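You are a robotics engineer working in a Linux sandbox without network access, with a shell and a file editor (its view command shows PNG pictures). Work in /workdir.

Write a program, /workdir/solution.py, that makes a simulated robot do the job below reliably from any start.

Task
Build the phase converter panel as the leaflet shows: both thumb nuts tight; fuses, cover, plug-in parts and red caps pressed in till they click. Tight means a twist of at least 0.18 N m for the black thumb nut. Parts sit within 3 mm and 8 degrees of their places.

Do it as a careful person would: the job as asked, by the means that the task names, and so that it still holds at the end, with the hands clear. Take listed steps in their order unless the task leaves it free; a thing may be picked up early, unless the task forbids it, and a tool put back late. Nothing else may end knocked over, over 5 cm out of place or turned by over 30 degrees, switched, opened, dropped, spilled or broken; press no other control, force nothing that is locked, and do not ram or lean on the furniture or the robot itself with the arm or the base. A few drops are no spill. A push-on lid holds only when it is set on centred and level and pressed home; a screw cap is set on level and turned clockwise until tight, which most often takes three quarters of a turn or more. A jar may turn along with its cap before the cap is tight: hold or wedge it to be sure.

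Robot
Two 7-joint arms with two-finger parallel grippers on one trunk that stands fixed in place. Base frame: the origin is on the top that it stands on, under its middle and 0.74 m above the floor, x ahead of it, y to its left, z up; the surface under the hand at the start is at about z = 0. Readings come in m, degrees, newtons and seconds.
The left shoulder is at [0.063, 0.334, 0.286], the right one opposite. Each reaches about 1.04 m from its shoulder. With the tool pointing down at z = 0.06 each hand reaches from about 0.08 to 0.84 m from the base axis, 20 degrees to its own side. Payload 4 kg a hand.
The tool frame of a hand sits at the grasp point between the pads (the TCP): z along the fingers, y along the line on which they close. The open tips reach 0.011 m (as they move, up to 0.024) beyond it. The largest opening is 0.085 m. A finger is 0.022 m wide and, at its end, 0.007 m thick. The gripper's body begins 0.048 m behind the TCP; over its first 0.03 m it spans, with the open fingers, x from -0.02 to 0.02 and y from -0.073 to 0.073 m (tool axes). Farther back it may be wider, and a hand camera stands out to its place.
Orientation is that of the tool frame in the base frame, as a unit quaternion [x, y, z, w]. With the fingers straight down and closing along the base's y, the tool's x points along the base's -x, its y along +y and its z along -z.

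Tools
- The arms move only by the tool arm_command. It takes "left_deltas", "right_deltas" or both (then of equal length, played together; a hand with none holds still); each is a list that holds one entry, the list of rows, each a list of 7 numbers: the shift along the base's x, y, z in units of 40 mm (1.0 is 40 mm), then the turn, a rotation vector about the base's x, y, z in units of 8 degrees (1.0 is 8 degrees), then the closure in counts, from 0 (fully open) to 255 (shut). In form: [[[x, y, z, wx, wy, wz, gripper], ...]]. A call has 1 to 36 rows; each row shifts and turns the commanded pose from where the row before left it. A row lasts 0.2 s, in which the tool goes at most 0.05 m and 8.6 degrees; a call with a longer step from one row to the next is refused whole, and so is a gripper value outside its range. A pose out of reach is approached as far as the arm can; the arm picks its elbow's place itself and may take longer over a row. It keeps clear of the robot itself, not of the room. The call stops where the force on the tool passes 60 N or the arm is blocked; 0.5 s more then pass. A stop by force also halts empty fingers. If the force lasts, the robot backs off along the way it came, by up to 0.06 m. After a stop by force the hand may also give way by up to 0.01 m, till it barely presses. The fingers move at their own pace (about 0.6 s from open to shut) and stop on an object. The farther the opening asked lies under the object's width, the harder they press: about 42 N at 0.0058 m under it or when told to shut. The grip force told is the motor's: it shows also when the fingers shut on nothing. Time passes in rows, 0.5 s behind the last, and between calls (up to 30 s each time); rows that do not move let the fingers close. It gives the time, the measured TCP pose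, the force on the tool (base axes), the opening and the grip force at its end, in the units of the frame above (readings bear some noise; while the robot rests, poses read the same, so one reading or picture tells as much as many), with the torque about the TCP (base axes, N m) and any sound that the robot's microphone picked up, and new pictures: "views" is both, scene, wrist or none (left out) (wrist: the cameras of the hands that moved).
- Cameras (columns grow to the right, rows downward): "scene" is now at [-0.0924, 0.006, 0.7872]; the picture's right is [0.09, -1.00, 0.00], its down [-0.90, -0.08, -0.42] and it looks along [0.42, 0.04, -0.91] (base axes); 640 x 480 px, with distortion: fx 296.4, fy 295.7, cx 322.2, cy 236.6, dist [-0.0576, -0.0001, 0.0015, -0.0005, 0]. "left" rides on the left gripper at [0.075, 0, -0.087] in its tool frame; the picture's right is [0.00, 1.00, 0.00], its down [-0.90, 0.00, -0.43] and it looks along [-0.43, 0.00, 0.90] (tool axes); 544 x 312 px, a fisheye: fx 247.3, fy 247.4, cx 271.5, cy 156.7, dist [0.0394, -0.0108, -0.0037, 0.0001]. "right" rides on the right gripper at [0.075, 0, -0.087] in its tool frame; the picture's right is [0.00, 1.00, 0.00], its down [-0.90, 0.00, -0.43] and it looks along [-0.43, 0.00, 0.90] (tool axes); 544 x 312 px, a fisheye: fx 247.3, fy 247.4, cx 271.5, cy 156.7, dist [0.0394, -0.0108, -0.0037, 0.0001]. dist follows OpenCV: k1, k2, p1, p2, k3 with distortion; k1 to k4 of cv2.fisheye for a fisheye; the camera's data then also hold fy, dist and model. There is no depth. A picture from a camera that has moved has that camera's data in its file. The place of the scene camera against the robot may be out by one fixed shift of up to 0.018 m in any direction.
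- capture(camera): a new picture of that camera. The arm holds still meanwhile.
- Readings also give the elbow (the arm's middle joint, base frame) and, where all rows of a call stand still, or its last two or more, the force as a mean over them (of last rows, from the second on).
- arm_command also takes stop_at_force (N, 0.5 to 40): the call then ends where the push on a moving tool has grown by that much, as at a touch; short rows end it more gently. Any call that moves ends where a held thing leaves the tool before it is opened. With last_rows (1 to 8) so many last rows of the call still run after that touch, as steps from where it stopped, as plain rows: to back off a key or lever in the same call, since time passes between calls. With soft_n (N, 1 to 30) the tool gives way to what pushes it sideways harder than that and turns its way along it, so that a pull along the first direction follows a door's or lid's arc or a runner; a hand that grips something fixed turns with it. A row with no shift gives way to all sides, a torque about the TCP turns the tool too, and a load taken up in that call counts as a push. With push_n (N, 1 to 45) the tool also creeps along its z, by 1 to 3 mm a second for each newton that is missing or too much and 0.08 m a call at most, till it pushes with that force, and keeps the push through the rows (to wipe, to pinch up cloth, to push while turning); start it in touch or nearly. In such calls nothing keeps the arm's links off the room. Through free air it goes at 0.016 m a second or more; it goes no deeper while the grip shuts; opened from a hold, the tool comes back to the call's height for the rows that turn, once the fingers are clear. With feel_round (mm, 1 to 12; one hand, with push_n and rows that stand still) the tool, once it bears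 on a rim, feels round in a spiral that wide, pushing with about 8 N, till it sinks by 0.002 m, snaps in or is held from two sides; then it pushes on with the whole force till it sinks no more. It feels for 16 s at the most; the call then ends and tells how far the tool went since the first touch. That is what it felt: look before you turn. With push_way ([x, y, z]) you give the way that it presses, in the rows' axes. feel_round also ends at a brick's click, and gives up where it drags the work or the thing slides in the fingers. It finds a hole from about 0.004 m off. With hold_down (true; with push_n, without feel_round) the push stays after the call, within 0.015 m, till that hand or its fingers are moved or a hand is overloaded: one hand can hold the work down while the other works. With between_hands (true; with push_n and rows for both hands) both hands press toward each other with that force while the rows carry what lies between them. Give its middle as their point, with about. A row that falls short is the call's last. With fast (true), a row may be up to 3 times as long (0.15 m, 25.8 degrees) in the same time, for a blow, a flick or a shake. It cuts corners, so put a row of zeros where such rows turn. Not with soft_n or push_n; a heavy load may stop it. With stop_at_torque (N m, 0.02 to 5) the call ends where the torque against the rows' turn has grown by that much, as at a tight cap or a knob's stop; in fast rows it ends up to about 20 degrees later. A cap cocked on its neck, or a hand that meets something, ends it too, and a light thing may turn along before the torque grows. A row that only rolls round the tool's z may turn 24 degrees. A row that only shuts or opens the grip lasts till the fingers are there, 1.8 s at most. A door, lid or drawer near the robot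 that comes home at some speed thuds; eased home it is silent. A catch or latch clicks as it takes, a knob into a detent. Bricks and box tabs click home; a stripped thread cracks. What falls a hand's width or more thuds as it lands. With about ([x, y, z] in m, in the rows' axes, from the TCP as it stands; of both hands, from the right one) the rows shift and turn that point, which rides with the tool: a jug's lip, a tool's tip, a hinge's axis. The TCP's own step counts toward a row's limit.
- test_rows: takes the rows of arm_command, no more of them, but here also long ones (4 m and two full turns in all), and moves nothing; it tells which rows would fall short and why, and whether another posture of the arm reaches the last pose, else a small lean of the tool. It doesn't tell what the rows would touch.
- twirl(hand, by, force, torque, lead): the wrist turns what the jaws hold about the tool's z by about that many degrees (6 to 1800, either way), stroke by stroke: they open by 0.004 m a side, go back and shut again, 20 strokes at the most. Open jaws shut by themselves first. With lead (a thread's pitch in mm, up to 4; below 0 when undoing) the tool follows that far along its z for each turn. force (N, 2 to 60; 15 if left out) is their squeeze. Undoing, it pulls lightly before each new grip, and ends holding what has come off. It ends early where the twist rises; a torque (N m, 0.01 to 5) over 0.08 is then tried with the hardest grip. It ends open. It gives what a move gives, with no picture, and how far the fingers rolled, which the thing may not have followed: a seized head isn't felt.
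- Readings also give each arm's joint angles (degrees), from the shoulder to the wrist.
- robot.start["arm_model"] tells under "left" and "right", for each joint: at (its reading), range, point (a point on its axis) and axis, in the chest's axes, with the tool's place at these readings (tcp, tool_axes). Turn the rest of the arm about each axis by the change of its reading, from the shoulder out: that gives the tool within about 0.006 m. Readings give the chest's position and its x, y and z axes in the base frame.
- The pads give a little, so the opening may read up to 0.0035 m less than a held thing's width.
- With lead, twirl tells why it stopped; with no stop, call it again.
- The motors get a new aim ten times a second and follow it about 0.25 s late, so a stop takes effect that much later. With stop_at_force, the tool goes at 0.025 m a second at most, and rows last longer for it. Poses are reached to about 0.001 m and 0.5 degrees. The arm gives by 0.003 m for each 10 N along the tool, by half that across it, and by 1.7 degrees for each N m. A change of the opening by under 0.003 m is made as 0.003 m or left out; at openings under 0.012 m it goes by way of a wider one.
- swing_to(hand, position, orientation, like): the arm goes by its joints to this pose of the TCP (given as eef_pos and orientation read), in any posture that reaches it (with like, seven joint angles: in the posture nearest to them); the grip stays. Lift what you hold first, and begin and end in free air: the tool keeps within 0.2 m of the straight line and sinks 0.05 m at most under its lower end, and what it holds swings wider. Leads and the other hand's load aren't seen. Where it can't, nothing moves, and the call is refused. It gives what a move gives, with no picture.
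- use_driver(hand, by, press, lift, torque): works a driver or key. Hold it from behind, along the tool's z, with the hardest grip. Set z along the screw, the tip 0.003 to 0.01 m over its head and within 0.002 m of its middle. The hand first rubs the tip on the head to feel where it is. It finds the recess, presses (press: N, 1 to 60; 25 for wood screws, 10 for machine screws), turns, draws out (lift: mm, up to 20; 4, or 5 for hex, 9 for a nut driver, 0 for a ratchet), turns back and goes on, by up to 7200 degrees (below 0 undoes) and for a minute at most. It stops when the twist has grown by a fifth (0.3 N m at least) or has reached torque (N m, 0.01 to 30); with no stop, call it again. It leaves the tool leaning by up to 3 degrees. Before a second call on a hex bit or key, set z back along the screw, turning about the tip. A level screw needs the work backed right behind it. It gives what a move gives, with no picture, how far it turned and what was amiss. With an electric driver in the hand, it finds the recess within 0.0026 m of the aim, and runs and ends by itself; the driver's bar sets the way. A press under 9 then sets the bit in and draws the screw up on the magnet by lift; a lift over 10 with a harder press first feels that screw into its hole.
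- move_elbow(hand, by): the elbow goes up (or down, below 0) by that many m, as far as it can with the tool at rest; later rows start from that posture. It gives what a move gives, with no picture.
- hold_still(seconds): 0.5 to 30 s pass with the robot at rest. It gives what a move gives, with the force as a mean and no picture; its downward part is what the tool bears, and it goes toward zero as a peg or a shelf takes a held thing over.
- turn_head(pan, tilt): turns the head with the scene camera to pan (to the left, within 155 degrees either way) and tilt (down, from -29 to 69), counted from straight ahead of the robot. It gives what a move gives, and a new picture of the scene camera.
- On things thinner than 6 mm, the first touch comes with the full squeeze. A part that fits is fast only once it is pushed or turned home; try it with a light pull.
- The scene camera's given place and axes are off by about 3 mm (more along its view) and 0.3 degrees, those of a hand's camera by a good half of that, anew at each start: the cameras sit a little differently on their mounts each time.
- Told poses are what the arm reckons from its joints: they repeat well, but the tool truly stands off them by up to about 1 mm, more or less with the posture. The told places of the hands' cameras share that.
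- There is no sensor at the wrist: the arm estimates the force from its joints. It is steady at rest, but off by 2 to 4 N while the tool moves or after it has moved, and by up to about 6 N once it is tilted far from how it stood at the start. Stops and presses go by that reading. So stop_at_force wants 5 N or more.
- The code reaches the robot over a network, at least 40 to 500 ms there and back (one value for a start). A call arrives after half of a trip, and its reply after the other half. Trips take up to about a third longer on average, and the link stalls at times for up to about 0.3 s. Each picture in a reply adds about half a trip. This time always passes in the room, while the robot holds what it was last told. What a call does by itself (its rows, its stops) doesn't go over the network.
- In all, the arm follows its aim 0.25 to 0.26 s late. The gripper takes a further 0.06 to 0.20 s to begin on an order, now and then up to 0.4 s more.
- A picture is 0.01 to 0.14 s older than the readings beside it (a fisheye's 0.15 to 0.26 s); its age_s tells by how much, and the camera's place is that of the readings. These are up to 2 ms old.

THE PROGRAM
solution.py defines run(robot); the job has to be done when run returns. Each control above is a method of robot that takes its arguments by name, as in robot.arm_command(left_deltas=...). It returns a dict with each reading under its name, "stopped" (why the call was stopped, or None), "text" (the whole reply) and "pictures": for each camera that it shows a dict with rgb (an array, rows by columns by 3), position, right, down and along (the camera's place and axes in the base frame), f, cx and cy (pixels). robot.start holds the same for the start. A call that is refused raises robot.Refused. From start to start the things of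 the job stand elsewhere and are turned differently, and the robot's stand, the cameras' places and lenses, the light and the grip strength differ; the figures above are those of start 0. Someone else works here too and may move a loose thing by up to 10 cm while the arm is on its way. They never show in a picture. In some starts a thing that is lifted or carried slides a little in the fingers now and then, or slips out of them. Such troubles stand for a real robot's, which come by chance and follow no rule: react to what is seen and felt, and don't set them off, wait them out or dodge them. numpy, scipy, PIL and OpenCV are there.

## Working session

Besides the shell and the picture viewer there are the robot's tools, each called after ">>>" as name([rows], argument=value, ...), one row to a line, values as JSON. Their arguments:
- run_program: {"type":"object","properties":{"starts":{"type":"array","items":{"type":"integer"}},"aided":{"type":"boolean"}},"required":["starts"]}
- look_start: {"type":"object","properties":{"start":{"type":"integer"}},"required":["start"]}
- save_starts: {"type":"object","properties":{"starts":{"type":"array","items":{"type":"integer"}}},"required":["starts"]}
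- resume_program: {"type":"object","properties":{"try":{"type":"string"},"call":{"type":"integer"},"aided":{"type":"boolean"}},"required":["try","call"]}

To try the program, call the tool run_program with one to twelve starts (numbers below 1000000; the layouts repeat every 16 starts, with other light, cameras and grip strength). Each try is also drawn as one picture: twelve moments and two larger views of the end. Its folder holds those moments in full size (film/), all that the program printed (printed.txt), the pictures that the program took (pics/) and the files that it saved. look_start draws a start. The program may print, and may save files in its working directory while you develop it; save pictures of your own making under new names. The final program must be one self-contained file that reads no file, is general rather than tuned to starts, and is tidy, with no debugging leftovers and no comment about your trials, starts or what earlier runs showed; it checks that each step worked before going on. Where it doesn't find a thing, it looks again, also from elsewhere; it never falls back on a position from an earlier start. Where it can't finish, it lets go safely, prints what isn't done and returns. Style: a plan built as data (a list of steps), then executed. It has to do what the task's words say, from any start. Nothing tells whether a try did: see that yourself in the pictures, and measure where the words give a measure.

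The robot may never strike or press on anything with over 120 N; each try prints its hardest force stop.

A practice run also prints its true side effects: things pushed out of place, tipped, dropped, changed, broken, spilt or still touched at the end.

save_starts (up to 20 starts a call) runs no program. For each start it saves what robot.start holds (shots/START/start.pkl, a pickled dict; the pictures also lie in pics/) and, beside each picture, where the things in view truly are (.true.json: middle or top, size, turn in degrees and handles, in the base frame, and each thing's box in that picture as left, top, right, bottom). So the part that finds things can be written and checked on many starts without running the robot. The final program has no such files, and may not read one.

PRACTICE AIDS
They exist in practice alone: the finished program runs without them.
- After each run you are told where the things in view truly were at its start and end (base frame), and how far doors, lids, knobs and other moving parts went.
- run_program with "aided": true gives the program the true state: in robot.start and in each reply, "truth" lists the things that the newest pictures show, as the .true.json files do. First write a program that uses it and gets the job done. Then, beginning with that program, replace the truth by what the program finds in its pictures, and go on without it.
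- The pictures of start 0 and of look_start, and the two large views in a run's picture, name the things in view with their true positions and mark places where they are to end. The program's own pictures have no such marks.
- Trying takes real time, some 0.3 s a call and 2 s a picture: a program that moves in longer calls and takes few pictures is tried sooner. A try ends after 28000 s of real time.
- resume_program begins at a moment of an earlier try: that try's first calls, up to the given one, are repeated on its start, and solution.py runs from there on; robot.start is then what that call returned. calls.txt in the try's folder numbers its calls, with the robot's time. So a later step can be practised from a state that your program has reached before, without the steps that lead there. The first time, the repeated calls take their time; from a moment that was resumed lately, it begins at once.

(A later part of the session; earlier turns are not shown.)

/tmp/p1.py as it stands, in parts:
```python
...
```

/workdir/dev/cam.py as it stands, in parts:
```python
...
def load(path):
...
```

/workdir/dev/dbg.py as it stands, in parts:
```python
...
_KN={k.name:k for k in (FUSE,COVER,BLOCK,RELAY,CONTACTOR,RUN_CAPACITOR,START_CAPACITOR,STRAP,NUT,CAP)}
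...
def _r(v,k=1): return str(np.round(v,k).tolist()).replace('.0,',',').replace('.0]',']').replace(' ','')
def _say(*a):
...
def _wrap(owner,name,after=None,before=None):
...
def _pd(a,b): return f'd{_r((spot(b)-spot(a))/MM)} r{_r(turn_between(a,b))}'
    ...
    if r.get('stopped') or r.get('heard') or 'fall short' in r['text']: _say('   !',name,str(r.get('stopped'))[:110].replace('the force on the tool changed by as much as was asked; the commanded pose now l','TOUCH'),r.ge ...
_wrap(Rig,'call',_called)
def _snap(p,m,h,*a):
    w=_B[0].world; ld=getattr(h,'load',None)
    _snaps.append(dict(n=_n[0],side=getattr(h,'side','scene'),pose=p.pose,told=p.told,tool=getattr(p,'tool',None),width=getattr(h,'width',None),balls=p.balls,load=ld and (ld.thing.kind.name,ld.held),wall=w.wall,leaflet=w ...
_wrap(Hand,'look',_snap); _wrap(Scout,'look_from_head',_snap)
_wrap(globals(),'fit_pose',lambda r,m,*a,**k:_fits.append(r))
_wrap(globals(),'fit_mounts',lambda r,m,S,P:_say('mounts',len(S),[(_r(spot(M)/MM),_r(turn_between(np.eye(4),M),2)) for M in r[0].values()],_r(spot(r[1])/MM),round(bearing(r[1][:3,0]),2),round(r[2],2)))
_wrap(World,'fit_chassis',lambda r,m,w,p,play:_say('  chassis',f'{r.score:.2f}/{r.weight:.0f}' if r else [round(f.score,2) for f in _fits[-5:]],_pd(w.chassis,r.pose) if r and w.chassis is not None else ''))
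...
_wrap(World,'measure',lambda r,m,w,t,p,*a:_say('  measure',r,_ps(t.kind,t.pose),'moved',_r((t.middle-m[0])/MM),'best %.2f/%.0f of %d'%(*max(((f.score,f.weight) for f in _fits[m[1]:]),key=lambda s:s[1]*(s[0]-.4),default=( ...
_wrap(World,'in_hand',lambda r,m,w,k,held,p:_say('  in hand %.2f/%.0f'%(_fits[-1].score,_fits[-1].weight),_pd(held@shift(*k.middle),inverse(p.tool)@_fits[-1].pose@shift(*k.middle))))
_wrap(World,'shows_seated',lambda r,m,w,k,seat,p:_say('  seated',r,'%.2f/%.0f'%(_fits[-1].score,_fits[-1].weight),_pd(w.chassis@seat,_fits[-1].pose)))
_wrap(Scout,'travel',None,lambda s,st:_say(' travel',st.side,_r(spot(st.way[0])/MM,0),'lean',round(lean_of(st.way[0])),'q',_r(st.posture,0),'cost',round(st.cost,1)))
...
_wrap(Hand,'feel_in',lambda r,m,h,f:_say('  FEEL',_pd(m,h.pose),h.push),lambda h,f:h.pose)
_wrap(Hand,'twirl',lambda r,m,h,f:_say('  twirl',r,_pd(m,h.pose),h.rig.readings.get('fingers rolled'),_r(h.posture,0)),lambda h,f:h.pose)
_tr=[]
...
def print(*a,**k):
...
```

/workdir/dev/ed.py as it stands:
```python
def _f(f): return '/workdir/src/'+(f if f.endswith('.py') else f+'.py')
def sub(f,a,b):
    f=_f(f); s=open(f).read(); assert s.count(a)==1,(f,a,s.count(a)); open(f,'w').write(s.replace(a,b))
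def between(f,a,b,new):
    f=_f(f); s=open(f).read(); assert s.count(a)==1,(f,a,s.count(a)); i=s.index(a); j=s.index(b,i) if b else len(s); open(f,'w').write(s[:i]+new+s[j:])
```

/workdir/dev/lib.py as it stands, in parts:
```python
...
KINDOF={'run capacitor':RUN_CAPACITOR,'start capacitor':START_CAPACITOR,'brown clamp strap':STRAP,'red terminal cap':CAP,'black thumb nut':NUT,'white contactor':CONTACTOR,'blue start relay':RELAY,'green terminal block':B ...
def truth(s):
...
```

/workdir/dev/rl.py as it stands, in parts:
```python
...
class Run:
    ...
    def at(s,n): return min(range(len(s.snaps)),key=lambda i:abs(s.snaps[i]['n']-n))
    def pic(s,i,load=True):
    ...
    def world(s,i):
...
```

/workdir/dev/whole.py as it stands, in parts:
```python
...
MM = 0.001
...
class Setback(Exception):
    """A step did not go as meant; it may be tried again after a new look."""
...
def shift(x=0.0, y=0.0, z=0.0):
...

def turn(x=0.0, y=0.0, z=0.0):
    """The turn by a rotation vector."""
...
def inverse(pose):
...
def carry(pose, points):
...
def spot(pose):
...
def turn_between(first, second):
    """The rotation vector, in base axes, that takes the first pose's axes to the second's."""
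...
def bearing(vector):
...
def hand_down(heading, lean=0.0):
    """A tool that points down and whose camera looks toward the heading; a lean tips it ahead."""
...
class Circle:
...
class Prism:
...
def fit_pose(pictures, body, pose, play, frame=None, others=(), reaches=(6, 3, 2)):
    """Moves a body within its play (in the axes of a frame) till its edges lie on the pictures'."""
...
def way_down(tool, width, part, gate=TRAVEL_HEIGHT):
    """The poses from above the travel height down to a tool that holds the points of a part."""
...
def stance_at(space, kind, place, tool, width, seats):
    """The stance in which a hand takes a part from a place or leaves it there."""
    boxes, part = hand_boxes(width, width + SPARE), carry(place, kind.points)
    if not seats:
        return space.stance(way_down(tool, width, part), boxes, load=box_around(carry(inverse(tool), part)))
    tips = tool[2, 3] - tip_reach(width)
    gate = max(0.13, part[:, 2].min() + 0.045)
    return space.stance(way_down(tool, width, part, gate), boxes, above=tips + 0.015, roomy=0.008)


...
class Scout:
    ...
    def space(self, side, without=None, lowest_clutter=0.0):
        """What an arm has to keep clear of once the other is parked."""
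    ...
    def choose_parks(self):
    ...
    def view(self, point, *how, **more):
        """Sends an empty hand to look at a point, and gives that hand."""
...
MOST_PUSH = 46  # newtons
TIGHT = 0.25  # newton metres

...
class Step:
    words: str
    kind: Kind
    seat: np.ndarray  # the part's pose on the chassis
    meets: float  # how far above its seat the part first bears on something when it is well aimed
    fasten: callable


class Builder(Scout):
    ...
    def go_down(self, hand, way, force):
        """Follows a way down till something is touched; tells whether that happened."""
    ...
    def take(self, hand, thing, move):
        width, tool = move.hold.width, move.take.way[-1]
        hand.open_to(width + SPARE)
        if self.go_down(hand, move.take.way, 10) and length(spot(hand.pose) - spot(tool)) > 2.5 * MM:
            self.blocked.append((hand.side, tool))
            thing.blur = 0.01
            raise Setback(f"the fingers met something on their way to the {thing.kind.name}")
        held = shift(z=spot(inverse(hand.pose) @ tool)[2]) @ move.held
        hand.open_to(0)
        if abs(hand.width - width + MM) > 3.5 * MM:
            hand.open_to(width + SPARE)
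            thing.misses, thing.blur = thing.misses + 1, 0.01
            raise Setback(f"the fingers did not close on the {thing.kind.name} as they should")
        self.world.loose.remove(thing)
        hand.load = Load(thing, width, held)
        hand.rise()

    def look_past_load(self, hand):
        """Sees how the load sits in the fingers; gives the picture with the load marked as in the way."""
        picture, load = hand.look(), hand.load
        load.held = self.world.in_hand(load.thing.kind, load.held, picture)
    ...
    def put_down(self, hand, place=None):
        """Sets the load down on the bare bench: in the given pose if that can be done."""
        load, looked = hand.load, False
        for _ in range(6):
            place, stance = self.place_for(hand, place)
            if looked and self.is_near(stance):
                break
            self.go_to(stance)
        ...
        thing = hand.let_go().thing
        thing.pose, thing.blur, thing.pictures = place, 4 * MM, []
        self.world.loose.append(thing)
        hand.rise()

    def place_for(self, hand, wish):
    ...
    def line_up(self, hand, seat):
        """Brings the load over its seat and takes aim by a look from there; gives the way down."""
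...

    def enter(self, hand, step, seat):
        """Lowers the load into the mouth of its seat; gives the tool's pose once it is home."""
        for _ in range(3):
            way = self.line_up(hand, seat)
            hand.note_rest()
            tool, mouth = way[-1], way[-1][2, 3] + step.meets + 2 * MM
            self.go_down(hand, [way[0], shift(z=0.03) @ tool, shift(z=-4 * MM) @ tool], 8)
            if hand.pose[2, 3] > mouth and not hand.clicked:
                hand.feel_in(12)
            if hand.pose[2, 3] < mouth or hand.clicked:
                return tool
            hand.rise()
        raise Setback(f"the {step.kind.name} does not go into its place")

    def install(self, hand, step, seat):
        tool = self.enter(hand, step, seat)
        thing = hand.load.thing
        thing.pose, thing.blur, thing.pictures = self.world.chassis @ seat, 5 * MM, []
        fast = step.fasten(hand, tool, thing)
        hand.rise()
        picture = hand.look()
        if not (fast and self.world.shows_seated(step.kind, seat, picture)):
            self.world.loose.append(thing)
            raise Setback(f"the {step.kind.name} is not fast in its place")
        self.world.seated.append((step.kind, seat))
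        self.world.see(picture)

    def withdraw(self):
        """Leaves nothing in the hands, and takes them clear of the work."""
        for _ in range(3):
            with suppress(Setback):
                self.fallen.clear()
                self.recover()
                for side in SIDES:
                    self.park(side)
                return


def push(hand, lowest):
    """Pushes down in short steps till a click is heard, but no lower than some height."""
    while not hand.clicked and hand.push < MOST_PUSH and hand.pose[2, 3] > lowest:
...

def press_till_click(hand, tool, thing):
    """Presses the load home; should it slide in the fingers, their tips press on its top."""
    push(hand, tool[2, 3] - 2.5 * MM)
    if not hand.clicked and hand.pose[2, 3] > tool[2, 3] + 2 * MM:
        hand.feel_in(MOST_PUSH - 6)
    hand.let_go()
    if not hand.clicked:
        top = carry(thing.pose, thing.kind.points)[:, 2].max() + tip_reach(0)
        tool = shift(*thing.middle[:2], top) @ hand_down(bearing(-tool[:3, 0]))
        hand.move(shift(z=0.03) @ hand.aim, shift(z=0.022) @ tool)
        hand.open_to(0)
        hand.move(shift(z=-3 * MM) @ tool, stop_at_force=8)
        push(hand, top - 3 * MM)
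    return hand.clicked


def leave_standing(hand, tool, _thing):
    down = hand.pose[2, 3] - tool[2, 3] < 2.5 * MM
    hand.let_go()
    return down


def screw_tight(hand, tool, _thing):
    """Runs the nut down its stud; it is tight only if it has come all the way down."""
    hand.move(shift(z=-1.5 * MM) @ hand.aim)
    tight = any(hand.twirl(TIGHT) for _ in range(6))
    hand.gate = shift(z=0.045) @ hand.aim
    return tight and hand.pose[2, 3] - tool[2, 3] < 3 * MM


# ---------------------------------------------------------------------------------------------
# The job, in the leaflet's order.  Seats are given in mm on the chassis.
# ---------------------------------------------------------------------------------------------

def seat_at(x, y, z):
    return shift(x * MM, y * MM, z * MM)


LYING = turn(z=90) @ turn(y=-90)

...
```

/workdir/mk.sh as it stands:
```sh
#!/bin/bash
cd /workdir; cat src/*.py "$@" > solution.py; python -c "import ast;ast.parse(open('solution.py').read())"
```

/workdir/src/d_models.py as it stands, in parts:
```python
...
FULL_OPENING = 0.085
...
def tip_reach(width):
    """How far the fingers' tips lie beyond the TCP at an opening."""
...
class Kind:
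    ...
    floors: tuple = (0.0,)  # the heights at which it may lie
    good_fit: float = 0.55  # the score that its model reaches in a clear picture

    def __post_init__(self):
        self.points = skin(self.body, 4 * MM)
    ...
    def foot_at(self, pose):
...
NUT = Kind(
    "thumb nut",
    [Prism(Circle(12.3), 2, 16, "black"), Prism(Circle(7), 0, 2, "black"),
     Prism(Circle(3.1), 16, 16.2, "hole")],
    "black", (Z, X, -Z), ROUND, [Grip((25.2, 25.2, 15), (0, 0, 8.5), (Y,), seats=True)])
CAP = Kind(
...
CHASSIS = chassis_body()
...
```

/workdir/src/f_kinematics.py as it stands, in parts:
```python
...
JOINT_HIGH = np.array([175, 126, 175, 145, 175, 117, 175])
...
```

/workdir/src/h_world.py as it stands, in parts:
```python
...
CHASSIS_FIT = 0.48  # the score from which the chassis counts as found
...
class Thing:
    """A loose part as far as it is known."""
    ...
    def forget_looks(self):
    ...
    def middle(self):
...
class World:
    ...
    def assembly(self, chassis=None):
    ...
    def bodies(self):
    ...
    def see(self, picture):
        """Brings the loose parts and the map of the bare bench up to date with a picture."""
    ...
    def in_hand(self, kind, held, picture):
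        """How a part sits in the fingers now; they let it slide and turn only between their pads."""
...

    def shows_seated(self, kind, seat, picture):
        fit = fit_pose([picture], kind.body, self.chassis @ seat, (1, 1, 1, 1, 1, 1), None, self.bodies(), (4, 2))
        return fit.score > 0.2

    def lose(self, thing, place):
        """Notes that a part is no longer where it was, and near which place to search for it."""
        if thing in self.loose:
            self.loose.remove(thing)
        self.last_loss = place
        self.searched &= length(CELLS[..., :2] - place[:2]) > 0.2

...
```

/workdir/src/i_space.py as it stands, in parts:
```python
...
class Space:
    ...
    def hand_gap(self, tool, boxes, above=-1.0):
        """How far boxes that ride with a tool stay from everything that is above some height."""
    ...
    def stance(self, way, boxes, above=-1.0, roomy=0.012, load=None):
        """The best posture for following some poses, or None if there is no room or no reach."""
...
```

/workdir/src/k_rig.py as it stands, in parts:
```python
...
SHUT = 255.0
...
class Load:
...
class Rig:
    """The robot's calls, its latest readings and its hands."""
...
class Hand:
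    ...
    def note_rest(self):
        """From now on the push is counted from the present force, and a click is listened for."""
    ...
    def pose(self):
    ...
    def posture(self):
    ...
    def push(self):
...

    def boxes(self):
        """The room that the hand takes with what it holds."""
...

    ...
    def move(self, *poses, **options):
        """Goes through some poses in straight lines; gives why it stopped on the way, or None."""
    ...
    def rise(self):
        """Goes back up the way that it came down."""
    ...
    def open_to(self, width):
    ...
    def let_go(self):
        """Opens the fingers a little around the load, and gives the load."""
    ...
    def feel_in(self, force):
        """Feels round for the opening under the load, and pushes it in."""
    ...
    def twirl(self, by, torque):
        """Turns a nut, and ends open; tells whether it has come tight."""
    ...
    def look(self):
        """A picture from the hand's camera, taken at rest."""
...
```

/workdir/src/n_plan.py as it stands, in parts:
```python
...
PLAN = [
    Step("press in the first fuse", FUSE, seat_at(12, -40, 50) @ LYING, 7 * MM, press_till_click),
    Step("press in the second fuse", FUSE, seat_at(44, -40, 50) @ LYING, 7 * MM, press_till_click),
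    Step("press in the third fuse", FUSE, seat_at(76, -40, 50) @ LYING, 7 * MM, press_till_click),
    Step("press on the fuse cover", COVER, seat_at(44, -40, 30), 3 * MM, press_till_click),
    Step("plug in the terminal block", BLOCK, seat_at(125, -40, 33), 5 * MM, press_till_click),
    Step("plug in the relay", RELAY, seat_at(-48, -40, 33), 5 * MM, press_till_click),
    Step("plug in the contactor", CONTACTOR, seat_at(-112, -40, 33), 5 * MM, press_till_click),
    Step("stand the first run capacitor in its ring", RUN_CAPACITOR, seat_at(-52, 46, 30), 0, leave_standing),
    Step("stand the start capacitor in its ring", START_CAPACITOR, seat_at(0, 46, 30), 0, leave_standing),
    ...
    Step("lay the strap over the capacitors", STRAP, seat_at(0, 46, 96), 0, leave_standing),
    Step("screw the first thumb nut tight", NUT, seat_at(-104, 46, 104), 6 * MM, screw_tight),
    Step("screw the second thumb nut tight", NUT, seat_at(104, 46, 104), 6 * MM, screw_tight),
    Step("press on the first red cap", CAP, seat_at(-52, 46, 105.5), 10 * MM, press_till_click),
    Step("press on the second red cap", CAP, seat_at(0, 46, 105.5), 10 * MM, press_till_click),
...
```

```bash
cd /workdir/dev; python - <<'E'
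from ed import *
between('m_builder','''    def enter(self, hand, step, seat):''','''    def withdraw(self):''','''    def enter(self, hand, step, seat):
        """Lowers the load into the mouth of its seat; gives the tool's pose once it is home."""
        way = self.line_up(hand, seat)
        hand.note_rest()
        tool = way[-1]
        self.go_down(hand, [way[0], shift(z=0.03) @ tool, shift(z=-4 * MM) @ tool], 8)
        if hand.height_over(tool) > step.mouth and not hand.clicked:
            hand.feel_in(12)
        return tool

    def install(self, hand, step, seat):
        """Sets the load in and makes it fast; it is let go only once it is in its seat."""
        thing, fast = hand.load.thing, False
        for _ in range(3):
            tool = self.enter(hand, step, seat)
            thing.pose, thing.blur, thing.pictures = self.world.chassis @ seat, 5 * MM, []
            if hand.height_over(tool) < step.mouth + 4 * MM:
                fast = step.fasten(hand, tool, thing)
            hand.rise()
            if not hand.load:
                break
        else:
            thing.forget_looks()
            raise Setback(f"the {step.kind.name} does not go into its place")
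        if not (fast and self.sees_seated(hand, step.kind, seat)):
            self.world.loose.append(thing)
            raise Setback(f"the {step.kind.name} is not fast in its place")

    def sees_seated(self, hand, kind, seat):
        """Looks whether a part is in its seat, if need be from a second place, and notes that."""
        for again in (False, True):
            if again:
                hand = self.view(carry(self.world.chassis @ seat, kind.middle), margin=kind.radius + 0.02)
            picture = hand.look()
            if self.world.shows_seated(kind, seat, picture):
                self.world.seated.append((kind, seat))
                self.world.see(picture)
                return True
        return False

''')
between('m_builder','''def press_till_click(hand, tool, thing):''',None,'''def press_till_click(hand, tool, thing):
    """Presses the load home; should it slide in the fingers, their tips press on its top."""
    push(hand, tool[2, 3] - 2.5 * MM)
    if not hand.clicked and hand.height_over(tool) > 2 * MM:
        hand.feel_in(MOST_PUSH - 6)
    if not hand.clicked and hand.height_over(tool) > 3 * MM:
        return False
    hand.let_go()
    if not hand.clicked:
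        top = carry(thing.pose, thing.kind.points)[:, 2].max() + tip_reach(0)
        tool = shift(*thing.middle[:2], top) @ hand_down(bearing(-tool[:3, 0]))
        hand.move(shift(z=0.03) @ hand.aim, shift(z=0.022) @ tool)
        hand.open_to(0)
        hand.move(shift(z=-3 * MM) @ tool, stop_at_force=8)
        push(hand, top - 3 * MM)
    return hand.clicked or hand.push > MOST_PUSH and hand.height_over(tool) < 1.5 * MM


def leave_standing(hand, tool, _thing):
    if hand.height_over(tool) > 5 * MM:
        return False
    hand.let_go()
    return True


def screw_tight(hand, tool, _thing):
    """Runs the nut down its stud; after each few turns the open hand goes back to the stud's axis."""
    hand.move(shift(z=-1.5 * MM) @ hand.aim)
    start, tight = hand.posture, False
    for _ in range(12):
        tight = hand.twirl(720, TIGHT)
        if tight or hand.width < 0.02:
            break
        hand.move(shift(*spot(tool) + 1.5 * MM * Z) @ hand_down(bearing(-hand.pose[:3, 0])))
    hand.gate = shift(z=0.045) @ hand.aim
    return tight


''')
sub('m_builder','''    meets: float  # how far above its seat the part first bears on something when it is well aimed''','''    mouth: float  # a part that comes to rest higher than this over its seat has missed the opening''')
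sub('m_builder','''        thing.pose, thing.blur, thing.pictures = place, 4 * MM, []
''','''        thing.pose, thing.blur, thing.pictures = place, 4 * MM, []
        if thing.doubts:
            thing.forget_looks()
''')
sub('m_builder','''        hand.load = Load(thing, width, held)
        hand.rise()
''','''        hand.load = Load(thing, width, held)
        if thing.kind.foot_at(thing.pose) > 0.02 and hand.move(shift(z=0.015) @ hand.aim, stop_at_force=9):
            self.world.loose.append(hand.let_go().thing)
            raise Setback(f"the {thing.kind.name} is caught on the chassis")
        hand.rise()
''')
sub('k_rig','''    def boxes(self):''','''    def height_over(self, tool):
        return self.pose[2, 3] - tool[2, 3]

    def boxes(self):''')
between('h_world','''    def shows_seated(''','''    def lose(''','''    def shows_seated(self, kind, seat, picture):
        chassis = fit_pose([picture], CHASSIS, self.chassis, (2, 2, 0, 0, 0, 1), None,
                           [*self.assembly()[1:], (kind.body, self.chassis @ seat)], (5, 3, 2))
        if chassis.score > CHASSIS_FIT and chassis.weight > 80:
            self.chassis = chassis.pose
        fit = fit_pose([picture], kind.body, self.chassis @ seat, (1, 1, 1, 1, 1, 1), None, self.bodies(), (4, 2))
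        return fit.score > 0.35

''')
s=open('../src/n_plan.py').read()
s=s.replace('LYING, 7 * MM','LYING, 9 * MM').replace('30), 3 * MM','30), 5 * MM').replace('33), 5 * MM','33), 7 * MM').replace('), 0, leave','), 5 * MM, leave').replace('104), 6 * MM','104), 9 * MM').replace('105.5), 10 * MM','105.5), 12 * MM')
open('../src/n_plan.py','w').write(s)
sub('d_models','''    good_fit: float = 0.55  # the score that its model reaches in a clear picture
''','''    good_fit: float = 0.55  # the score that its model reaches in a clear picture
    strokes: tuple = ()  # the rolls that the hand should have room for at the part's seat
''')
sub('d_models','''(0, 0, 8.5), (Y,), seats=True)])''','''(0, 0, 8.5), (Y,), seats=True)], strokes=(50, 100, 150, 190))''')
sub('j_routes','''    return space.stance(way_down(tool, width, part, gate), boxes, above=tips + 0.015, roomy=0.008)
''','''    stance = space.stance(way_down(tool, width, part, gate), boxes, above=tips + 0.015, roomy=0.008)
    for roll in kind.strokes if stance else ():
        cramped = space.hand_gap(tool @ turn(z=roll), boxes, tips + 0.015) < 4 * MM
        stance.cost += 1.5 * (cramped or stance.posture[6] + roll > JOINT_HIGH[6] - 10)
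    return stance
''')
s=open('dbg.py').read()
s=s.replace("_wrap(Hand,'twirl',lambda r,m,h,f:_say('  twirl',r,_pd(m,h.pose),h.rig.readings.get('fingers rolled'),_r(h.posture,0)),lambda h,f:h.pose)","_wrap(Hand,'twirl',lambda r,m,h,*a:_say('  twirl',r,_pd(m,h.pose),h.rig.readings.get('fingers rolled'),_r(h.posture,0),'z %.1f w %.1f'%(h.pose[2,3]/MM,h.width/MM)),lambda h,*a:h.pose)")
s=s.replace("""_wrap(World,'in_hand',lambda r,m,w,k,held,p:_say('  in hand %.2f/%.0f'%(_fits[-1].score,_fits[-1].weight),_pd(held@shift(*k.middle),inverse(p.tool)@_fits[-1].pose@shift(*k.middle))))""","""_wrap(World,'in_hand',lambda r,m,w,k,held,p:_say('  in hand %.2f %.2f/%.0f'%(_fits[-2].score,_fits[-1].score,_fits[-1].weight),_pd(held@shift(*k.middle),r@shift(*k.middle))))""")
s=s.replace("""_pd(w.chassis@seat,_fits[-1].pose)))""","""_pd(w.chassis@seat,_fits[-1].pose),'chassis %.2f/%.0f'%(_fits[-2].score,_fits[-2].weight),_pd(m,w.chassis)),lambda w,*a:w.chassis)""")
s=s.replace("_wrap(Rig,'call',_called)","""_wrap(Rig,'call',_called)
_call0=Rig.call
def _call1(s,name,**k):
    try: return _call0(s,name,**k)
    except Refusal as e: _say('   REFUSED',name,e,_r(k.get('like',[]),0),_r(k.get('position',[]),3)); raise
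Rig.call=_call1
_wrap(Space,'path',lambda r,m,*a:(r is None or len(r)>1) and _say('   path',r and [_r(q,0) for q in r],'%.1fs'%(_time.time()-m)),lambda *a:_time.time())""")
open('dbg.py','w').write(s)
open('res.py','w').write('''

# ---- resume harness ----
def _restore(s):
    snaps=pickle.load(open(f'/workdir/runs/{_FROM}/snaps.pkl','rb')); past=[d for d in snaps if d['n']<=_CALL]; d=past[-1]; w=s.world
    _n[0]=_CALL; w.wall,w.leaflet,w.chassis=d['wall'],d['leaflet'],d['chassis']
    later=[e for e in snaps if e['n']>_CALL]; e=later[0] if later else d
    w.seated=[(_KN[k],P) for k,P in e['seated']]; w.loose=[Thing(_KN[l[0]],l[1],l[2],() if l[3] else [l[1]]) for l in e['loose']]
    w.ground=cv2.imdecode(e['ground'],0).astype(int); s.choose_parks()
    for d in past:
        if d['side']=='scene': s.head_error=d['pose']@inverse(d['told'])
        else: s.hands[d['side']].mount=inverse(d['told'])@d['pose']
    for h in s.hands.values(): h.closure=SHUT*(1-h.width/FULL_OPENING)
Scout.start=_restore
_parts=[s.kind for s in PLAN]; _winit=World.__init__
World.__init__=lambda s,parts:_winit(s,_parts)
del PLAN[:_DONE]
''')
open('../rs.sh','w').write('''#!/bin/bash
# rs.sh RUNDIR CALL STEPS_DONE [extra]
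cd /workdir; echo "_FROM,_CALL,_DONE='$1',$2,$3" > dev/res0.py; ./mk.sh dev/dbg.py dev/res0.py dev/res.py $4
''')
E
chmod +x ../rs.sh; ../rs.sh 017_start2 421 11; python - < /tmp/p1.py
```

```text
[  24.   39.   24.  108.   -3.   76. -160.] 0.23 [ 0.04   0.178 -0.002] [0.04  0.238 0.003]
     [ -30.   14.   -2.  136. -101.  -41.   42.] [ 0.454 -0.337  0.199]
     [ -4.  20.  12. 118. -50.  28. -59.] [ 0.54  -0.37   0.179]
     [  22.   26.   26.  100.    2.   96. -161.] [ 0.213 -0.154  0.264]
     [  24.   39.   24.  108.   -3.   76. -160.] [ 0.213 -0.154  0.134]
[ -26.   47.    0.   84.   22.   86. -155.] 0.48 [ 0.04   0.178 -0.002] [0.04  0.07  0.005]
     [-19.   5. -20. 139. -61.  -8. -11.] [ 0.409 -0.564  0.218]
     [ -8. -17. -39. 140. -34.  22. -46.] [ 0.243 -0.606  0.245]
     [ -26.   41.    0.   81.   22.   94. -152.] [ 0.446 -0.39   0.206]
     [ -26.   47.    0.   84.   22.   86. -155.] [ 0.446 -0.39   0.136]
[ 80.  42.   0. 102.  -8.  84.  -6.] 0.25 [ 0.04   0.178 -0.002] [0.019 0.092 0.009]
     [ -30.   14.   -2.  136. -101.  -41.   42.] [ 0.454 -0.337  0.199]
     [ 25.  22.  -1. 116. -55.  31.  17.] [ 0.552 -0.251  0.189]
     [ 80.  29.  -0.  95.  -8. 103.  -9.] [ 0.144 -0.102  0.269]
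     [ 80.  42.   0. 102.  -8.  84.  -6.] [ 0.144 -0.102  0.139]
[-27.   3.   0. 133.   0.  44.  95.] 0.03 [0.04  0.242 0.034] [0.04  0.153 0.06 ]
     [-27.   3.   0. 133.   0.  44.  95.] [0.274 0.221 0.17 ]
0.0013554346561431884
```

>>> resume_program(try="017_start2", call=421, aided=true)

```text
start 2: the program ran to its end; ended at 1613 s after 131 calls; force stops 0; side effects: none; picture: runs/019_start2/film.png
truly, at the start (base frame, m): panel chassis middle [0.247, 0.103, 0.056], turned -122.0 degrees; run capacitor middle [0.453, 0.112, 0.044], turned -127.0 degrees; start capacitor middle [0.361, 0.532, 0.044], turned 69.0 degrees; run capacitor middle [0.398, 0.445, 0.044], turned -142.0 degrees; brown clamp strap middle [0.29, 0.447, 0.016], turned -90.0 degrees; red terminal cap middle [0.195, 0.338, 0.009], turned -114.0 degrees; red terminal cap middle [0.569, 0.48, 0.009], turned -157.0 degrees; red terminal cap middle [0.497, 0.542, 0.009], turned 139.0 degrees; black thumb nut middle [0.36, -0.394, 0.008], turned -164.0 degrees; black thumb nut middle [0.387, -0.291, 0.008], turned 150.0 degrees; white contactor middle [0.191, -0.16, 0.022], turned 32.0 degrees; blue start relay middle [0.459, -0.093, 0.017], turned -40.0 degrees; green terminal block middle [0.297, -0.274, 0.01], turned -95.0 degrees; cartridge fuse middle [0.379, -0.113, 0.007], turned 76.0 degrees; cartridge fuse middle [0.488, -0.336, 0.007], turned -140.0 degrees; cartridge fuse middle [0.441, -0.233, 0.007], turned -165.0 degrees
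truly, at the end (base frame, m): panel chassis middle [0.247, 0.103, 0.056], turned -122.0 degrees; run capacitor middle [0.314, 0.123, 0.074], turned 79.0 degrees; start capacitor middle [0.287, 0.079, 0.074], turned 66.0 degrees; run capacitor middle [0.259, 0.034, 0.074], turned -143.0 degrees; brown clamp strap middle [0.286, 0.078, 0.1], turned 58.0 degrees; red terminal cap middle [0.314, 0.123, 0.114], turned 154.0 degrees; red terminal cap middle [0.287, 0.079, 0.114], turned -55.0 degrees; red terminal cap middle [0.259, 0.034, 0.114], turned 144.0 degrees; black thumb nut middle [0.231, -0.009, 0.112], turned 86.0 degrees; black thumb nut middle [0.342, 0.167, 0.112], turned -33.0 degrees; white contactor middle [0.273, 0.22, 0.061], turned -122.0 degrees; blue start relay middle [0.239, 0.166, 0.057], turned -122.0 degrees; green terminal block middle [0.147, 0.019, 0.047], turned -122.0 degrees; orange fuse cover middle [0.19, 0.087, 0.054], turned 58.0 degrees; brass foot plate middle [0.08, -0.67, 0.008], turned -90.0 degrees; brass thumb nut middle [0.195, -0.669, 0.007], turned 90.0 degrees
seated 16, 16 pictures, 1509s real, cpu 8s
```

```bash
cd /workdir; cut -c1-170 runs/019_start2/log.txt
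```

```text
[421|1020] == screw the first thumb nut tight 736s
[421|1020]  plan thumb nut ('left', 0, '0.6', 'seat') 0.3s
[421|1020]  travel left [386,-288,127] lean 0 q [-62,66,0,27,0,87,57] cost 0.6
[424|1028]   see -thumb nut [359,-395,8] up[0, 0, 1] z106
[424|1028]   measure True thumb nut [387,-290,8] up[0, 0, 1] z72 moved [1.1,-1.2,-0] best 0.57/52 of 19 doubts 0 [('black thumb ', '[0,-1,-0]', 0)]
[424|1028]  plan thumb nut ('left', 0, '0.8', 'seat') 0.2s
[428|1035]   down False d[-0.5,0.2,-0.5] r[-0.1,0.1,0.2] F 0.2
[430|1038]   took 26.1 25.2
[430|1038]  travel left [342,167,175] lean 0 q [-30,13,0,120,0,48,-88] cost 0.0
[432|1047]   in hand 0.85 0.87/45 d[-0.1,0.4,-0.1] r[0,0,-0]
[432|1047]   chassis 0.68/229 d[-0.7,0.2,-0] r[-0,0,0]
[435|1051]    ! arm_command stopped in row 2 (left hand): TOUCHi None 
[435|1051]   down True d[0.1,-0.6,10.5] r[-0,-0.2,-0.2] F 0.3
[437|1102]   twirl False d[0.6,0.7,-1.6] r[0.3,-0.2,179.8] 720.0 [4,24,-43,122,23,43,68] z 135.1 w 38.6
[439|1164]   twirl False d[0.4,-0.4,-2.1] r[0.1,0.5,-0.1] 720.0 [10,28,-53,122,32,45,60] z 129.7 w 38.2
[441|1225]   twirl False d[1.1,-0.6,-1.1] r[-0.1,0.4,0.1] 720.0 [11,28,-54,122,32,45,59] z 130.4 w 38.6
[443|1238]    ! twirl the twist at the wrist rose to the torque asked for None 
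[443|1238]   twirl True d[0.2,0.1,0.1] r[0.5,0.1,-10.8] 2.0 [12,29,-56,122,34,46,67] z 131.2 w 38.2
[445|1240]   seated True 0.53/67 d[-0,0.2,1.2] r[-0.2,0.4,0] chassis 0.74/226 d[-0.1,0.6,-0] r[0,0,0.1]
[445|1240] ## Done: screw the first thumb nut tight.
[445|1240] == screw the second thumb nut tight 1025s
[445|1240]  search [330,-435,0]
[445|1240]  travel left [321,-419,190] lean 22 q [-73,60,0,33,5,65,-14] cost 7.9
[449|1248]   see +thumb nut [360,-394,8] up[0, 0, 1] z72
[449|1248]  plan thumb nut ('right', 0, '1.2', 'seat') 0.3s
[449|1248]  travel left [116,645,380] lean 0 q [80,1,-0,92,0,87,-90] cost 0.0
[449|1248]    path ['[-36,14,-4,29,-8,80,-37]', '[80,1,-0,92,0,87,-90]'] 0.5s
[452|1259]  travel right [360,-394,127] lean 0 q [21,21,-41,127,22,39,130] cost 1.2
[452|1259]    path ['[-72,2,-9,67,0,109,89]', '[25,11,-45,120,11,52,139]', '[21,21,-41,127,22,39,130]'] 0.3s
[456|1269]   measure True thumb nut [359,-394,8] up[0, 0, 1] z3 moved [-0.6,-0.3,0] best 0.55/52 of 27 doubts 0 [('black thumb ', '[1,-0,-0]', 0)]
[456|1269]  plan thumb nut ('right', 0, '1.2', 'seat') 0.2s
[460|1276]   down False d[-0.9,0.2,0.2] r[0,-0,-0] F -0.7
[462|1279]   took 25.0 25.2
[462|1279]  travel right [230,-8,176] lean 0 q [62,17,0,113,0,50,-26] cost 0.0
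[464|1288]   in hand 0.86 0.86/43 d[-1.3,-0.1,-0.4] r[-0,0.1,0]
[464|1288]   chassis 0.76/152 d[1.1,-1.1,-0] r[0,-0,0.2]
[467|1292]    ! arm_command stopped in row 2 (right hand): TOUCH None 
[467|1292]   down True d[-0.4,-0.5,10.5] r[0.1,0.1,0.1] F 0.5
[469|1343]   twirl False d[0.1,-1.4,-2.8] r[0.8,-0.3,179.4] 720.0 [81,22,-25,118,14,43,139] z 134.4 w 37.8
[471|1404]   twirl False d[0,-1.3,-1.7] r[-0.1,1,-0.7] 720.0 [81,23,-26,117,15,44,139] z 130.1 w 37.4
[473|1466]   twirl False d[-0.3,-1,-2.8] r[-0.6,0.3,0.7] 720.0 [81,23,-26,117,14,43,140] z 129.8 w 37.4
[475|1478]    ! twirl the twist at the wrist rose to the torque asked for None 
[475|1478]   twirl True d[-0.3,0.1,-0.1] r[0.1,0.1,-1.4] 2.0 [82,23,-26,117,15,43,140] z 132.2 w 37.8
[477|1480]   seated True 0.52/66 d[0.1,0.2,1] r[-0.4,0.4,0] chassis 0.71/230 d[0.1,-0.5,0] r[-0,0,-0.3]
[477|1480] ## Done: screw the second thumb nut tight.
[477|1480] == press on the first red cap 1358s
[477|1480]  plan red cap ('right', 0, '1.8', 'seat') 0.6s
[477|1480]  travel right [196,338,127] lean 0 q [79,62,0,37,-0,81,79] cost 1.8
[480|1488]   measure True red cap [195,337,9] up[0, 0, 1] z-170 moved [0,0,0] best 0.86/71 of 9 doubts 0 [('red terminal', '[-0,1,0]', 0)]
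[480|1488]  plan red cap ('right', 0, '2.0', 'seat') 0.2s
[484|1496]   down False d[0.1,-0.4,-0.2] r[0.1,0,-0.2] F 1.1
[486|1499]   took 29.3 29.4
[486|1499]  travel right [314,122,177] lean 0 q [61,35,0,83,0,63,153] cost 0.0
[488|1504]   in hand 0.76 0.83/53 d[-0.8,0,0.1] r[-0.1,0.2,-0]
[488|1504]   chassis 0.73/281 d[-0.8,-0.2,0] r[-0,0,0.2]
[491|1508]    ! arm_command stopped in row 3 (right hand): TOUCH None 
[491|1508]   down True d[0.2,0.8,5.5] r[0,-0,0] F 2.4
[497|1514]    ! arm_command None snap 
[497|1514]   push True 1.5:2 1.5:7 1.4:11 1.3:14 1.2:20 1.2:23 0.0:26
[501|1519]   seated True 0.77/76 d[0.1,1,-0.6] r[-1.3,-0.2,0] chassis 0.71/321 d[0.1,0.2,0] r[0,0,0]
[501|1519] ## Done: press on the first red cap.
[501|1519] == press on the second red cap 1405s
[501|1519]  plan red cap ('left', 0, '0.0', 'seat') 0.2s
[501|1519]  travel right [116,-645,380] lean 0 q [-80,1,0,92,0,87,90] cost 0.0
[503|1527]  travel left [570,480,127] lean 0 q [16,40,0,84,-0,57,-149] cost 0.0
[505|1532]   measure True red cap [569,481,8] up[0, 0, 1] z-3 moved [0,0,0] best 0.91/71 of 9 doubts 0 [('red terminal', '[0,-1,1]', 0)]
[505|1532]  plan red cap ('left', 0, '0.0', 'seat') 0.2s
[509|1539]   down False d[-0.1,0.5,-0.1] r[-0,-0.2,0] F 1.5
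[511|1542]   took 29.3 29.4
[511|1542]  travel left [286,79,177] lean 0 q [-48,14,0,117,0,49,44] cost 0.0
[511|1542]    path ['[17,35,-1,79,1,66,-150]', '[-48,14,0,117,0,49,44]'] 0.2s
[515|1555]   in hand 0.74 0.78/50 d[-0.5,0.2,-0] r[-0.2,0.1,-0]
[515|1555]   chassis 0.69/250 d[-0.3,1.2,0] r[0,0,-0.1]
[518|1559]    ! arm_command stopped in row 3 (left hand): TOUCHi None 
[518|1559]   down True d[0.4,-0.2,5.5] r[-0,0.1,0.2] F -0.1
[523|1564]    ! arm_command None snap 
[523|1564]   push True 1.5:-0 1.4:6 1.3:11 1.4:16 1.3:23 0.2:25
[527|1568]   seated True 0.72/76 d[0.1,0.5,-0.9] r[-1.1,-0.1,-0] chassis 0.70/280 d[0.2,0,0] r[0,0,0.1]
[527|1568] ## Done: press on the second red cap.
[527|1568] == press on the third red cap 1464s
[527|1568]  plan red cap ('left', 0, '0.0', 'seat') 0.1s
[527|1568]  travel left [497,543,127] lean 0 q [26,35,0,94,-0,52,122] cost 0.0
[530|1576]   measure True red cap [497,542,8] up[0, 0, 1] z74 moved [-0.3,-0.7,-0] best 0.87/68 of 9 doubts 0 [('red terminal', '[0,-0,1]', 0)]
[530|1576]  plan red cap ('left', 0, '0.0', 'seat') 0.1s
[534|1584]   down False d[-0,-0.2,0] r[-0.2,0,-0] F -0.5
[536|1586]   took 29.6 29.4
[536|1586]  travel left [258,36,177] lean 0 q [-56,16,0,115,0,50,36] cost 0.0
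[539|1593]   in hand 0.71 0.74/48 d[-0.3,0.1,0.5] r[-0.1,0.1,-0]
[539|1593]   chassis 0.72/201 d[0.3,0.1,0] r[0,-0,-0]
[542|1597]    ! arm_command stopped in row 3 (left hand): TOUCHi None 
[542|1597]   down True d[-0.2,-0.5,5.3] r[0.1,-0.2,-0.2] F 1.5
[546|1601]    ! arm_command None snap 
[546|1601]   push True 1.3:2 1.2:5 1.1:12 1.1:17 0.1:22
[550|1605]   seated True 0.72/74 d[-0.2,0.1,-0.8] r[-0.8,0.1,-0] chassis 0.70/226 d[0,-0.1,0] r[0,-0,0.1]
[550|1605] ## Done: press on the third red cap.
[550|1605]  travel left [116,645,380] lean 0 q [80,1,-0,92,0,87,-90] cost 0.0
```

View /workdir/runs/019_start2/film.png

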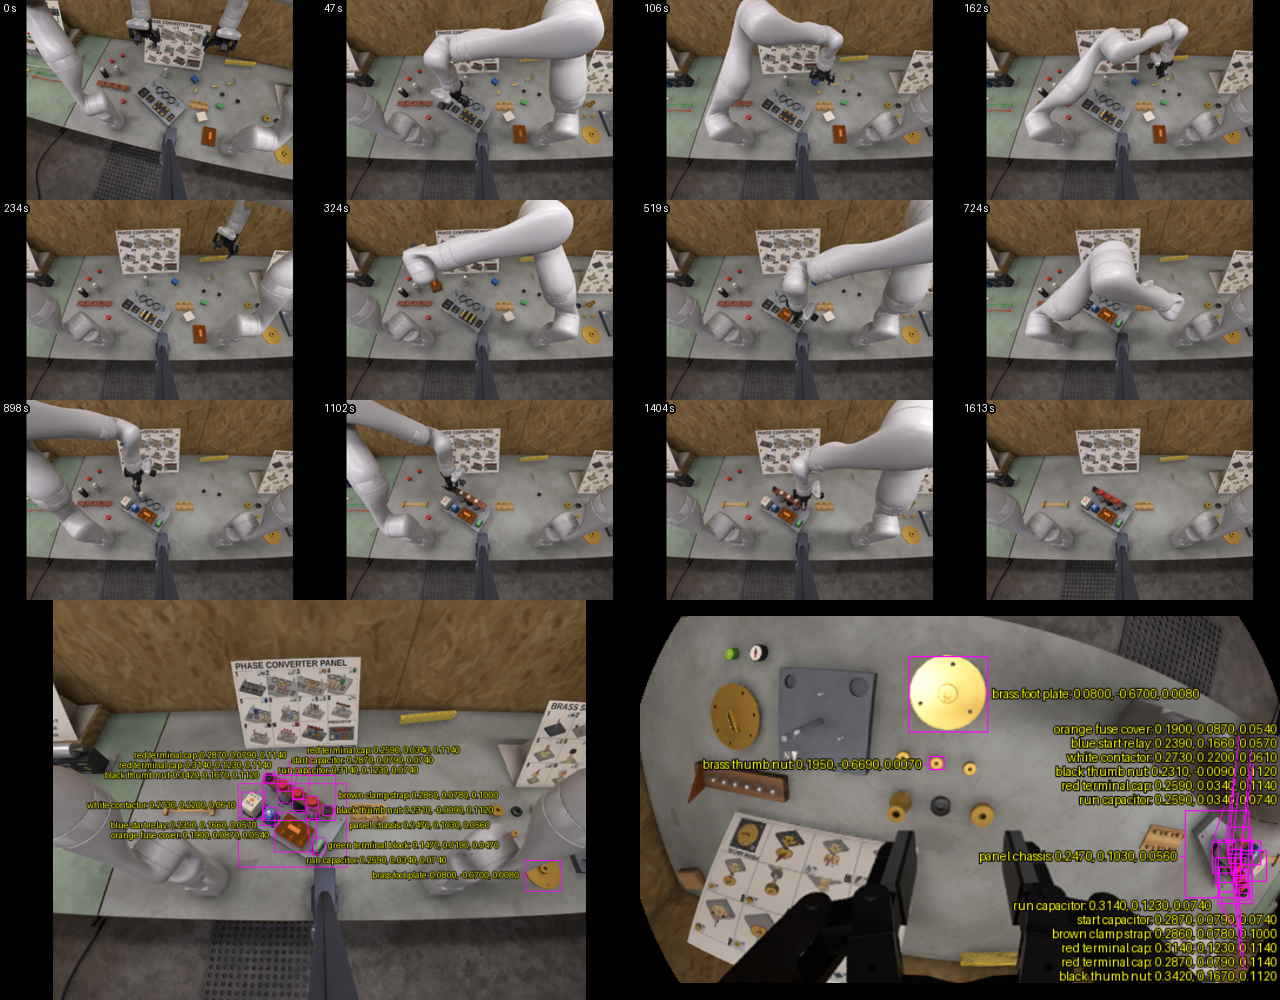

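```bash
cd /workdir/dev; python - <<'E'
from lib import *
from rl import *
S=[];B=[]
for st,n in ((19,556),(19,589),(2,432),(2,454)):
    R=Run(17,st); i=R.at(n); S.append((R.pic(i,False),R.snaps[i]['load'][1],R.world(i)))
for st,n,c in ((19,547,(.506,0)),(19,581,(.506,-.342)),(2,424,(.387,-.291)),(2,446,(.3595,-.394))):
    R=Run(17,st); i=R.at(n); B.append((R.pic(i),shift(*c)))
h=Prism(Circle(3.1),16,16.2,'hole')
for name,body in {'old':[Prism(Circle(13.2),4,16,'black'),Prism(Circle(7),0,4,'black'),h],'12.3':NUT.body,
  '12.7':[Prism(Circle(12.7),2.5,16,'black'),Prism(Circle(7),0,2.5,'black'),h],
  **{f'two {r} {z} {b}':[Prism(Circle(r),b,z,'black'),Prism(Circle(12),z,16,'black'),Prism(Circle(7),0,b,'black'),h] for r in (13,13.2) for z in (14,15) for b in (3,4)}}.items():
    out=[];o2=[]
    for p,held,w in S:
        frame=p.tool@shift(*carry(held,NUT.middle)); f=fit_pose([p],body,p.tool@held,(2,.3,2,.5,4,.5),frame,w.bodies()); g=inverse(p.tool)@f.pose
        out.append([f.score,*((carry(g,NUT.middle)-carry(held,NUT.middle))/MM)[::2],turn_between(held,g)[1]])
    for p,P in B:
        f=fit_pose([p],body,P,(5,5,.3,0,0,6)); o2.append(f.score)
    print(name,np.mean(out,axis=0).round(2),np.round(o2,2))
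for s in range(16):
    print(s,[(t['name'][:12],t['centre'],t['tilt']) for t in truth(s) if t['name'] in KINDOF and (min(t['tilt']%90,90-t['tilt']%90)>1 or t['centre'][2]>{'cartridge fuse':.008,'black thumb nut':.0085,'red terminal cap':.0095}.get(t['name'],1))])
E
```

```text
old [ 0.86 -0.9   0.33  5.84] [0.86 0.85 0.86 0.86]
12.3 [ 0.89 -0.65 -0.69  1.31] [0.56 0.49 0.56 0.53]
12.7 [ 0.89 -1.44  0.52  3.03] [0.69 0.69 0.72 0.71]
two 13 14 3 [ 0.72 -0.92 -0.7  -1.13] [0.62 0.58 0.62 0.65]
two 13 14 4 [ 0.73  0.26 -1.95  0.09] [0.55 0.53 0.61 0.6 ]
two 13 15 3 [ 0.85 -0.66 -1.05  3.6 ] [0.67 0.65 0.68 0.67]
two 13 15 4 [ 0.82  0.64 -2.48  3.95] [0.62 0.59 0.61 0.64]
two 13.2 14 3 [ 0.73 -1.38 -0.23 -1.85] [0.7  0.72 0.72 0.74]
two 13.2 14 4 [ 0.73 -0.28 -1.4  -0.57] [0.66 0.71 0.67 0.7 ]
two 13.2 15 3 [ 0.84 -1.2  -0.37  3.94] [0.76 0.77 0.76 0.78]
two 13.2 15 4 [ 0.82  0.1  -1.83  4.36] [0.73 0.74 0.72 0.76]
0 []
1 []
2 []
3 []
4 []
5 []
6 []
7 []
8 []
9 []
10 []
11 []
12 [('cartridge fu', [0.285, -0.396, 0.011], 10)]
13 []
14 []
15 [('cartridge fu', [0.163, -0.1, 0.007], 62)]
```

```bash
cd /workdir/dev; python - <<'E'
from ed import *
sub('d_models','''[Prism(Circle(12.3), 2, 16, "black"), Prism(Circle(7), 0, 2, "black"),
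     Prism(Circle(3.1), 16, 16.2, "hole")],''','''[Prism(Circle(13.2), 3.5, 14.5, "black"), Prism(Circle(12), 14.5, 16, "black"),
     Prism(Circle(7), 0, 3.5, "black"), Prism(Circle(3.1), 16, 16.2, "hole")],''')
sub('m_builder','TIGHT = 0.25','TIGHT = 0.3')
between('m_builder','''    start, tight = hand.posture, False''','''    hand.gate = shift(z=0.045)''','''    stops = 0
    for _ in range(8):
        stops = stops + 1 if hand.twirl(720, TIGHT) else 0
        if stops == 2 or hand.width < 0.02:
            break
        hand.move(shift(*spot(tool) + 1.5 * MM * Z) @ hand_down(bearing(-hand.pose[:3, 0])))
''')
sub('m_builder','''@ hand.aim
    return tight
''','''@ hand.aim
    return stops == 2
''')
sub('m_builder','''    """Runs the nut down its stud; after each few turns the open hand goes back to the stud's axis."""''','''    """Runs the nut down its stud till it has twice stood the full twist.

    After each few turns the open hand goes back to the stud's axis.
    """''')
s=open('../src/n_plan.py').read().replace('105.5), 12 * MM','105.5), 7 * MM'); open('../src/n_plan.py','w').write(s)
E
python - <<'E'
from lib import *
from rl import *
for st,n in ((19,556),(19,589),(2,432),(2,454)):
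    R=Run(17,st); i=R.at(n); p,held,w=R.pic(i,False),R.snaps[i]['load'][1],R.world(i); g=w.in_hand(NUT,held,p); print(((carry(g,NUT.middle)-carry(held,NUT.middle))/MM).round(1),turn_between(held,g).round(1))
for st,n,c in ((19,547,(.506,0)),(19,581,(.506,-.342)),(2,424,(.387,-.291)),(2,446,(.3595,-.394))):
    R=Run(17,st); i=R.at(n); f=fit_pose([R.pic(i)],NUT.body,shift(*c),(5,5,.3,0,0,6)); print(round(f.score,2),(spot(f.pose)[:2]-c).round(4))
E
cd ..; ./mk.sh dev/dbg.py; cat > dev/show.sh <<'E'
#!/bin/bash
# compact summary of a run's log
for d in /workdir/runs/$1*; do echo "--- $(basename $d)"; awk '/^\[.*== /{split($1,a,/[\[\|\]]/); printf "%s%s:%s@%s", (n++?" ":""), substr($(NF-1),1,4), a[2], a[3]} END{print ""}' $d/log.txt; grep "## [TS]\|REFUSED\|FEEL\|Traceback\|seated False" $d/log.txt | cut -c1-130 | head -${2:-25}; done
E
chmod +x dev/show.sh; dev/show.sh 017_start8 3
```

```text
[-0.9  0.4 -0.6] [ 0.  -0.1 -0. ]
[-0.6  0.4 -0.5] [-0.  -0.1 -0. ]
[-0.9  0.4 -0.6] [ 0.  -0.1 -0. ]
[-1.3 -0.1 -0.6] [ 0.  -0.1  0. ]
0.71 [-0.0001 -0.0006]
0.73 [ 0.0009 -0.    ]
0.72 [-0.0006  0.0012]
0.75 [0.0001 0.0003]
--- 017_start8
fuse:24@101 fuse:68@199 fuse:93@254 cove:119@320 bloc:142@379 rela:190@494 cont:238@592
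[136|372]   FEEL d[0.4,-2.2,-5.9] r[2.3,0.3,-0.2] 8.0
[280|703] ## Trying again: the white contactor slipped out of the fingers.
[296|747] ## Trying again: the robot refused a call: it found no way there; nothing moved.
```

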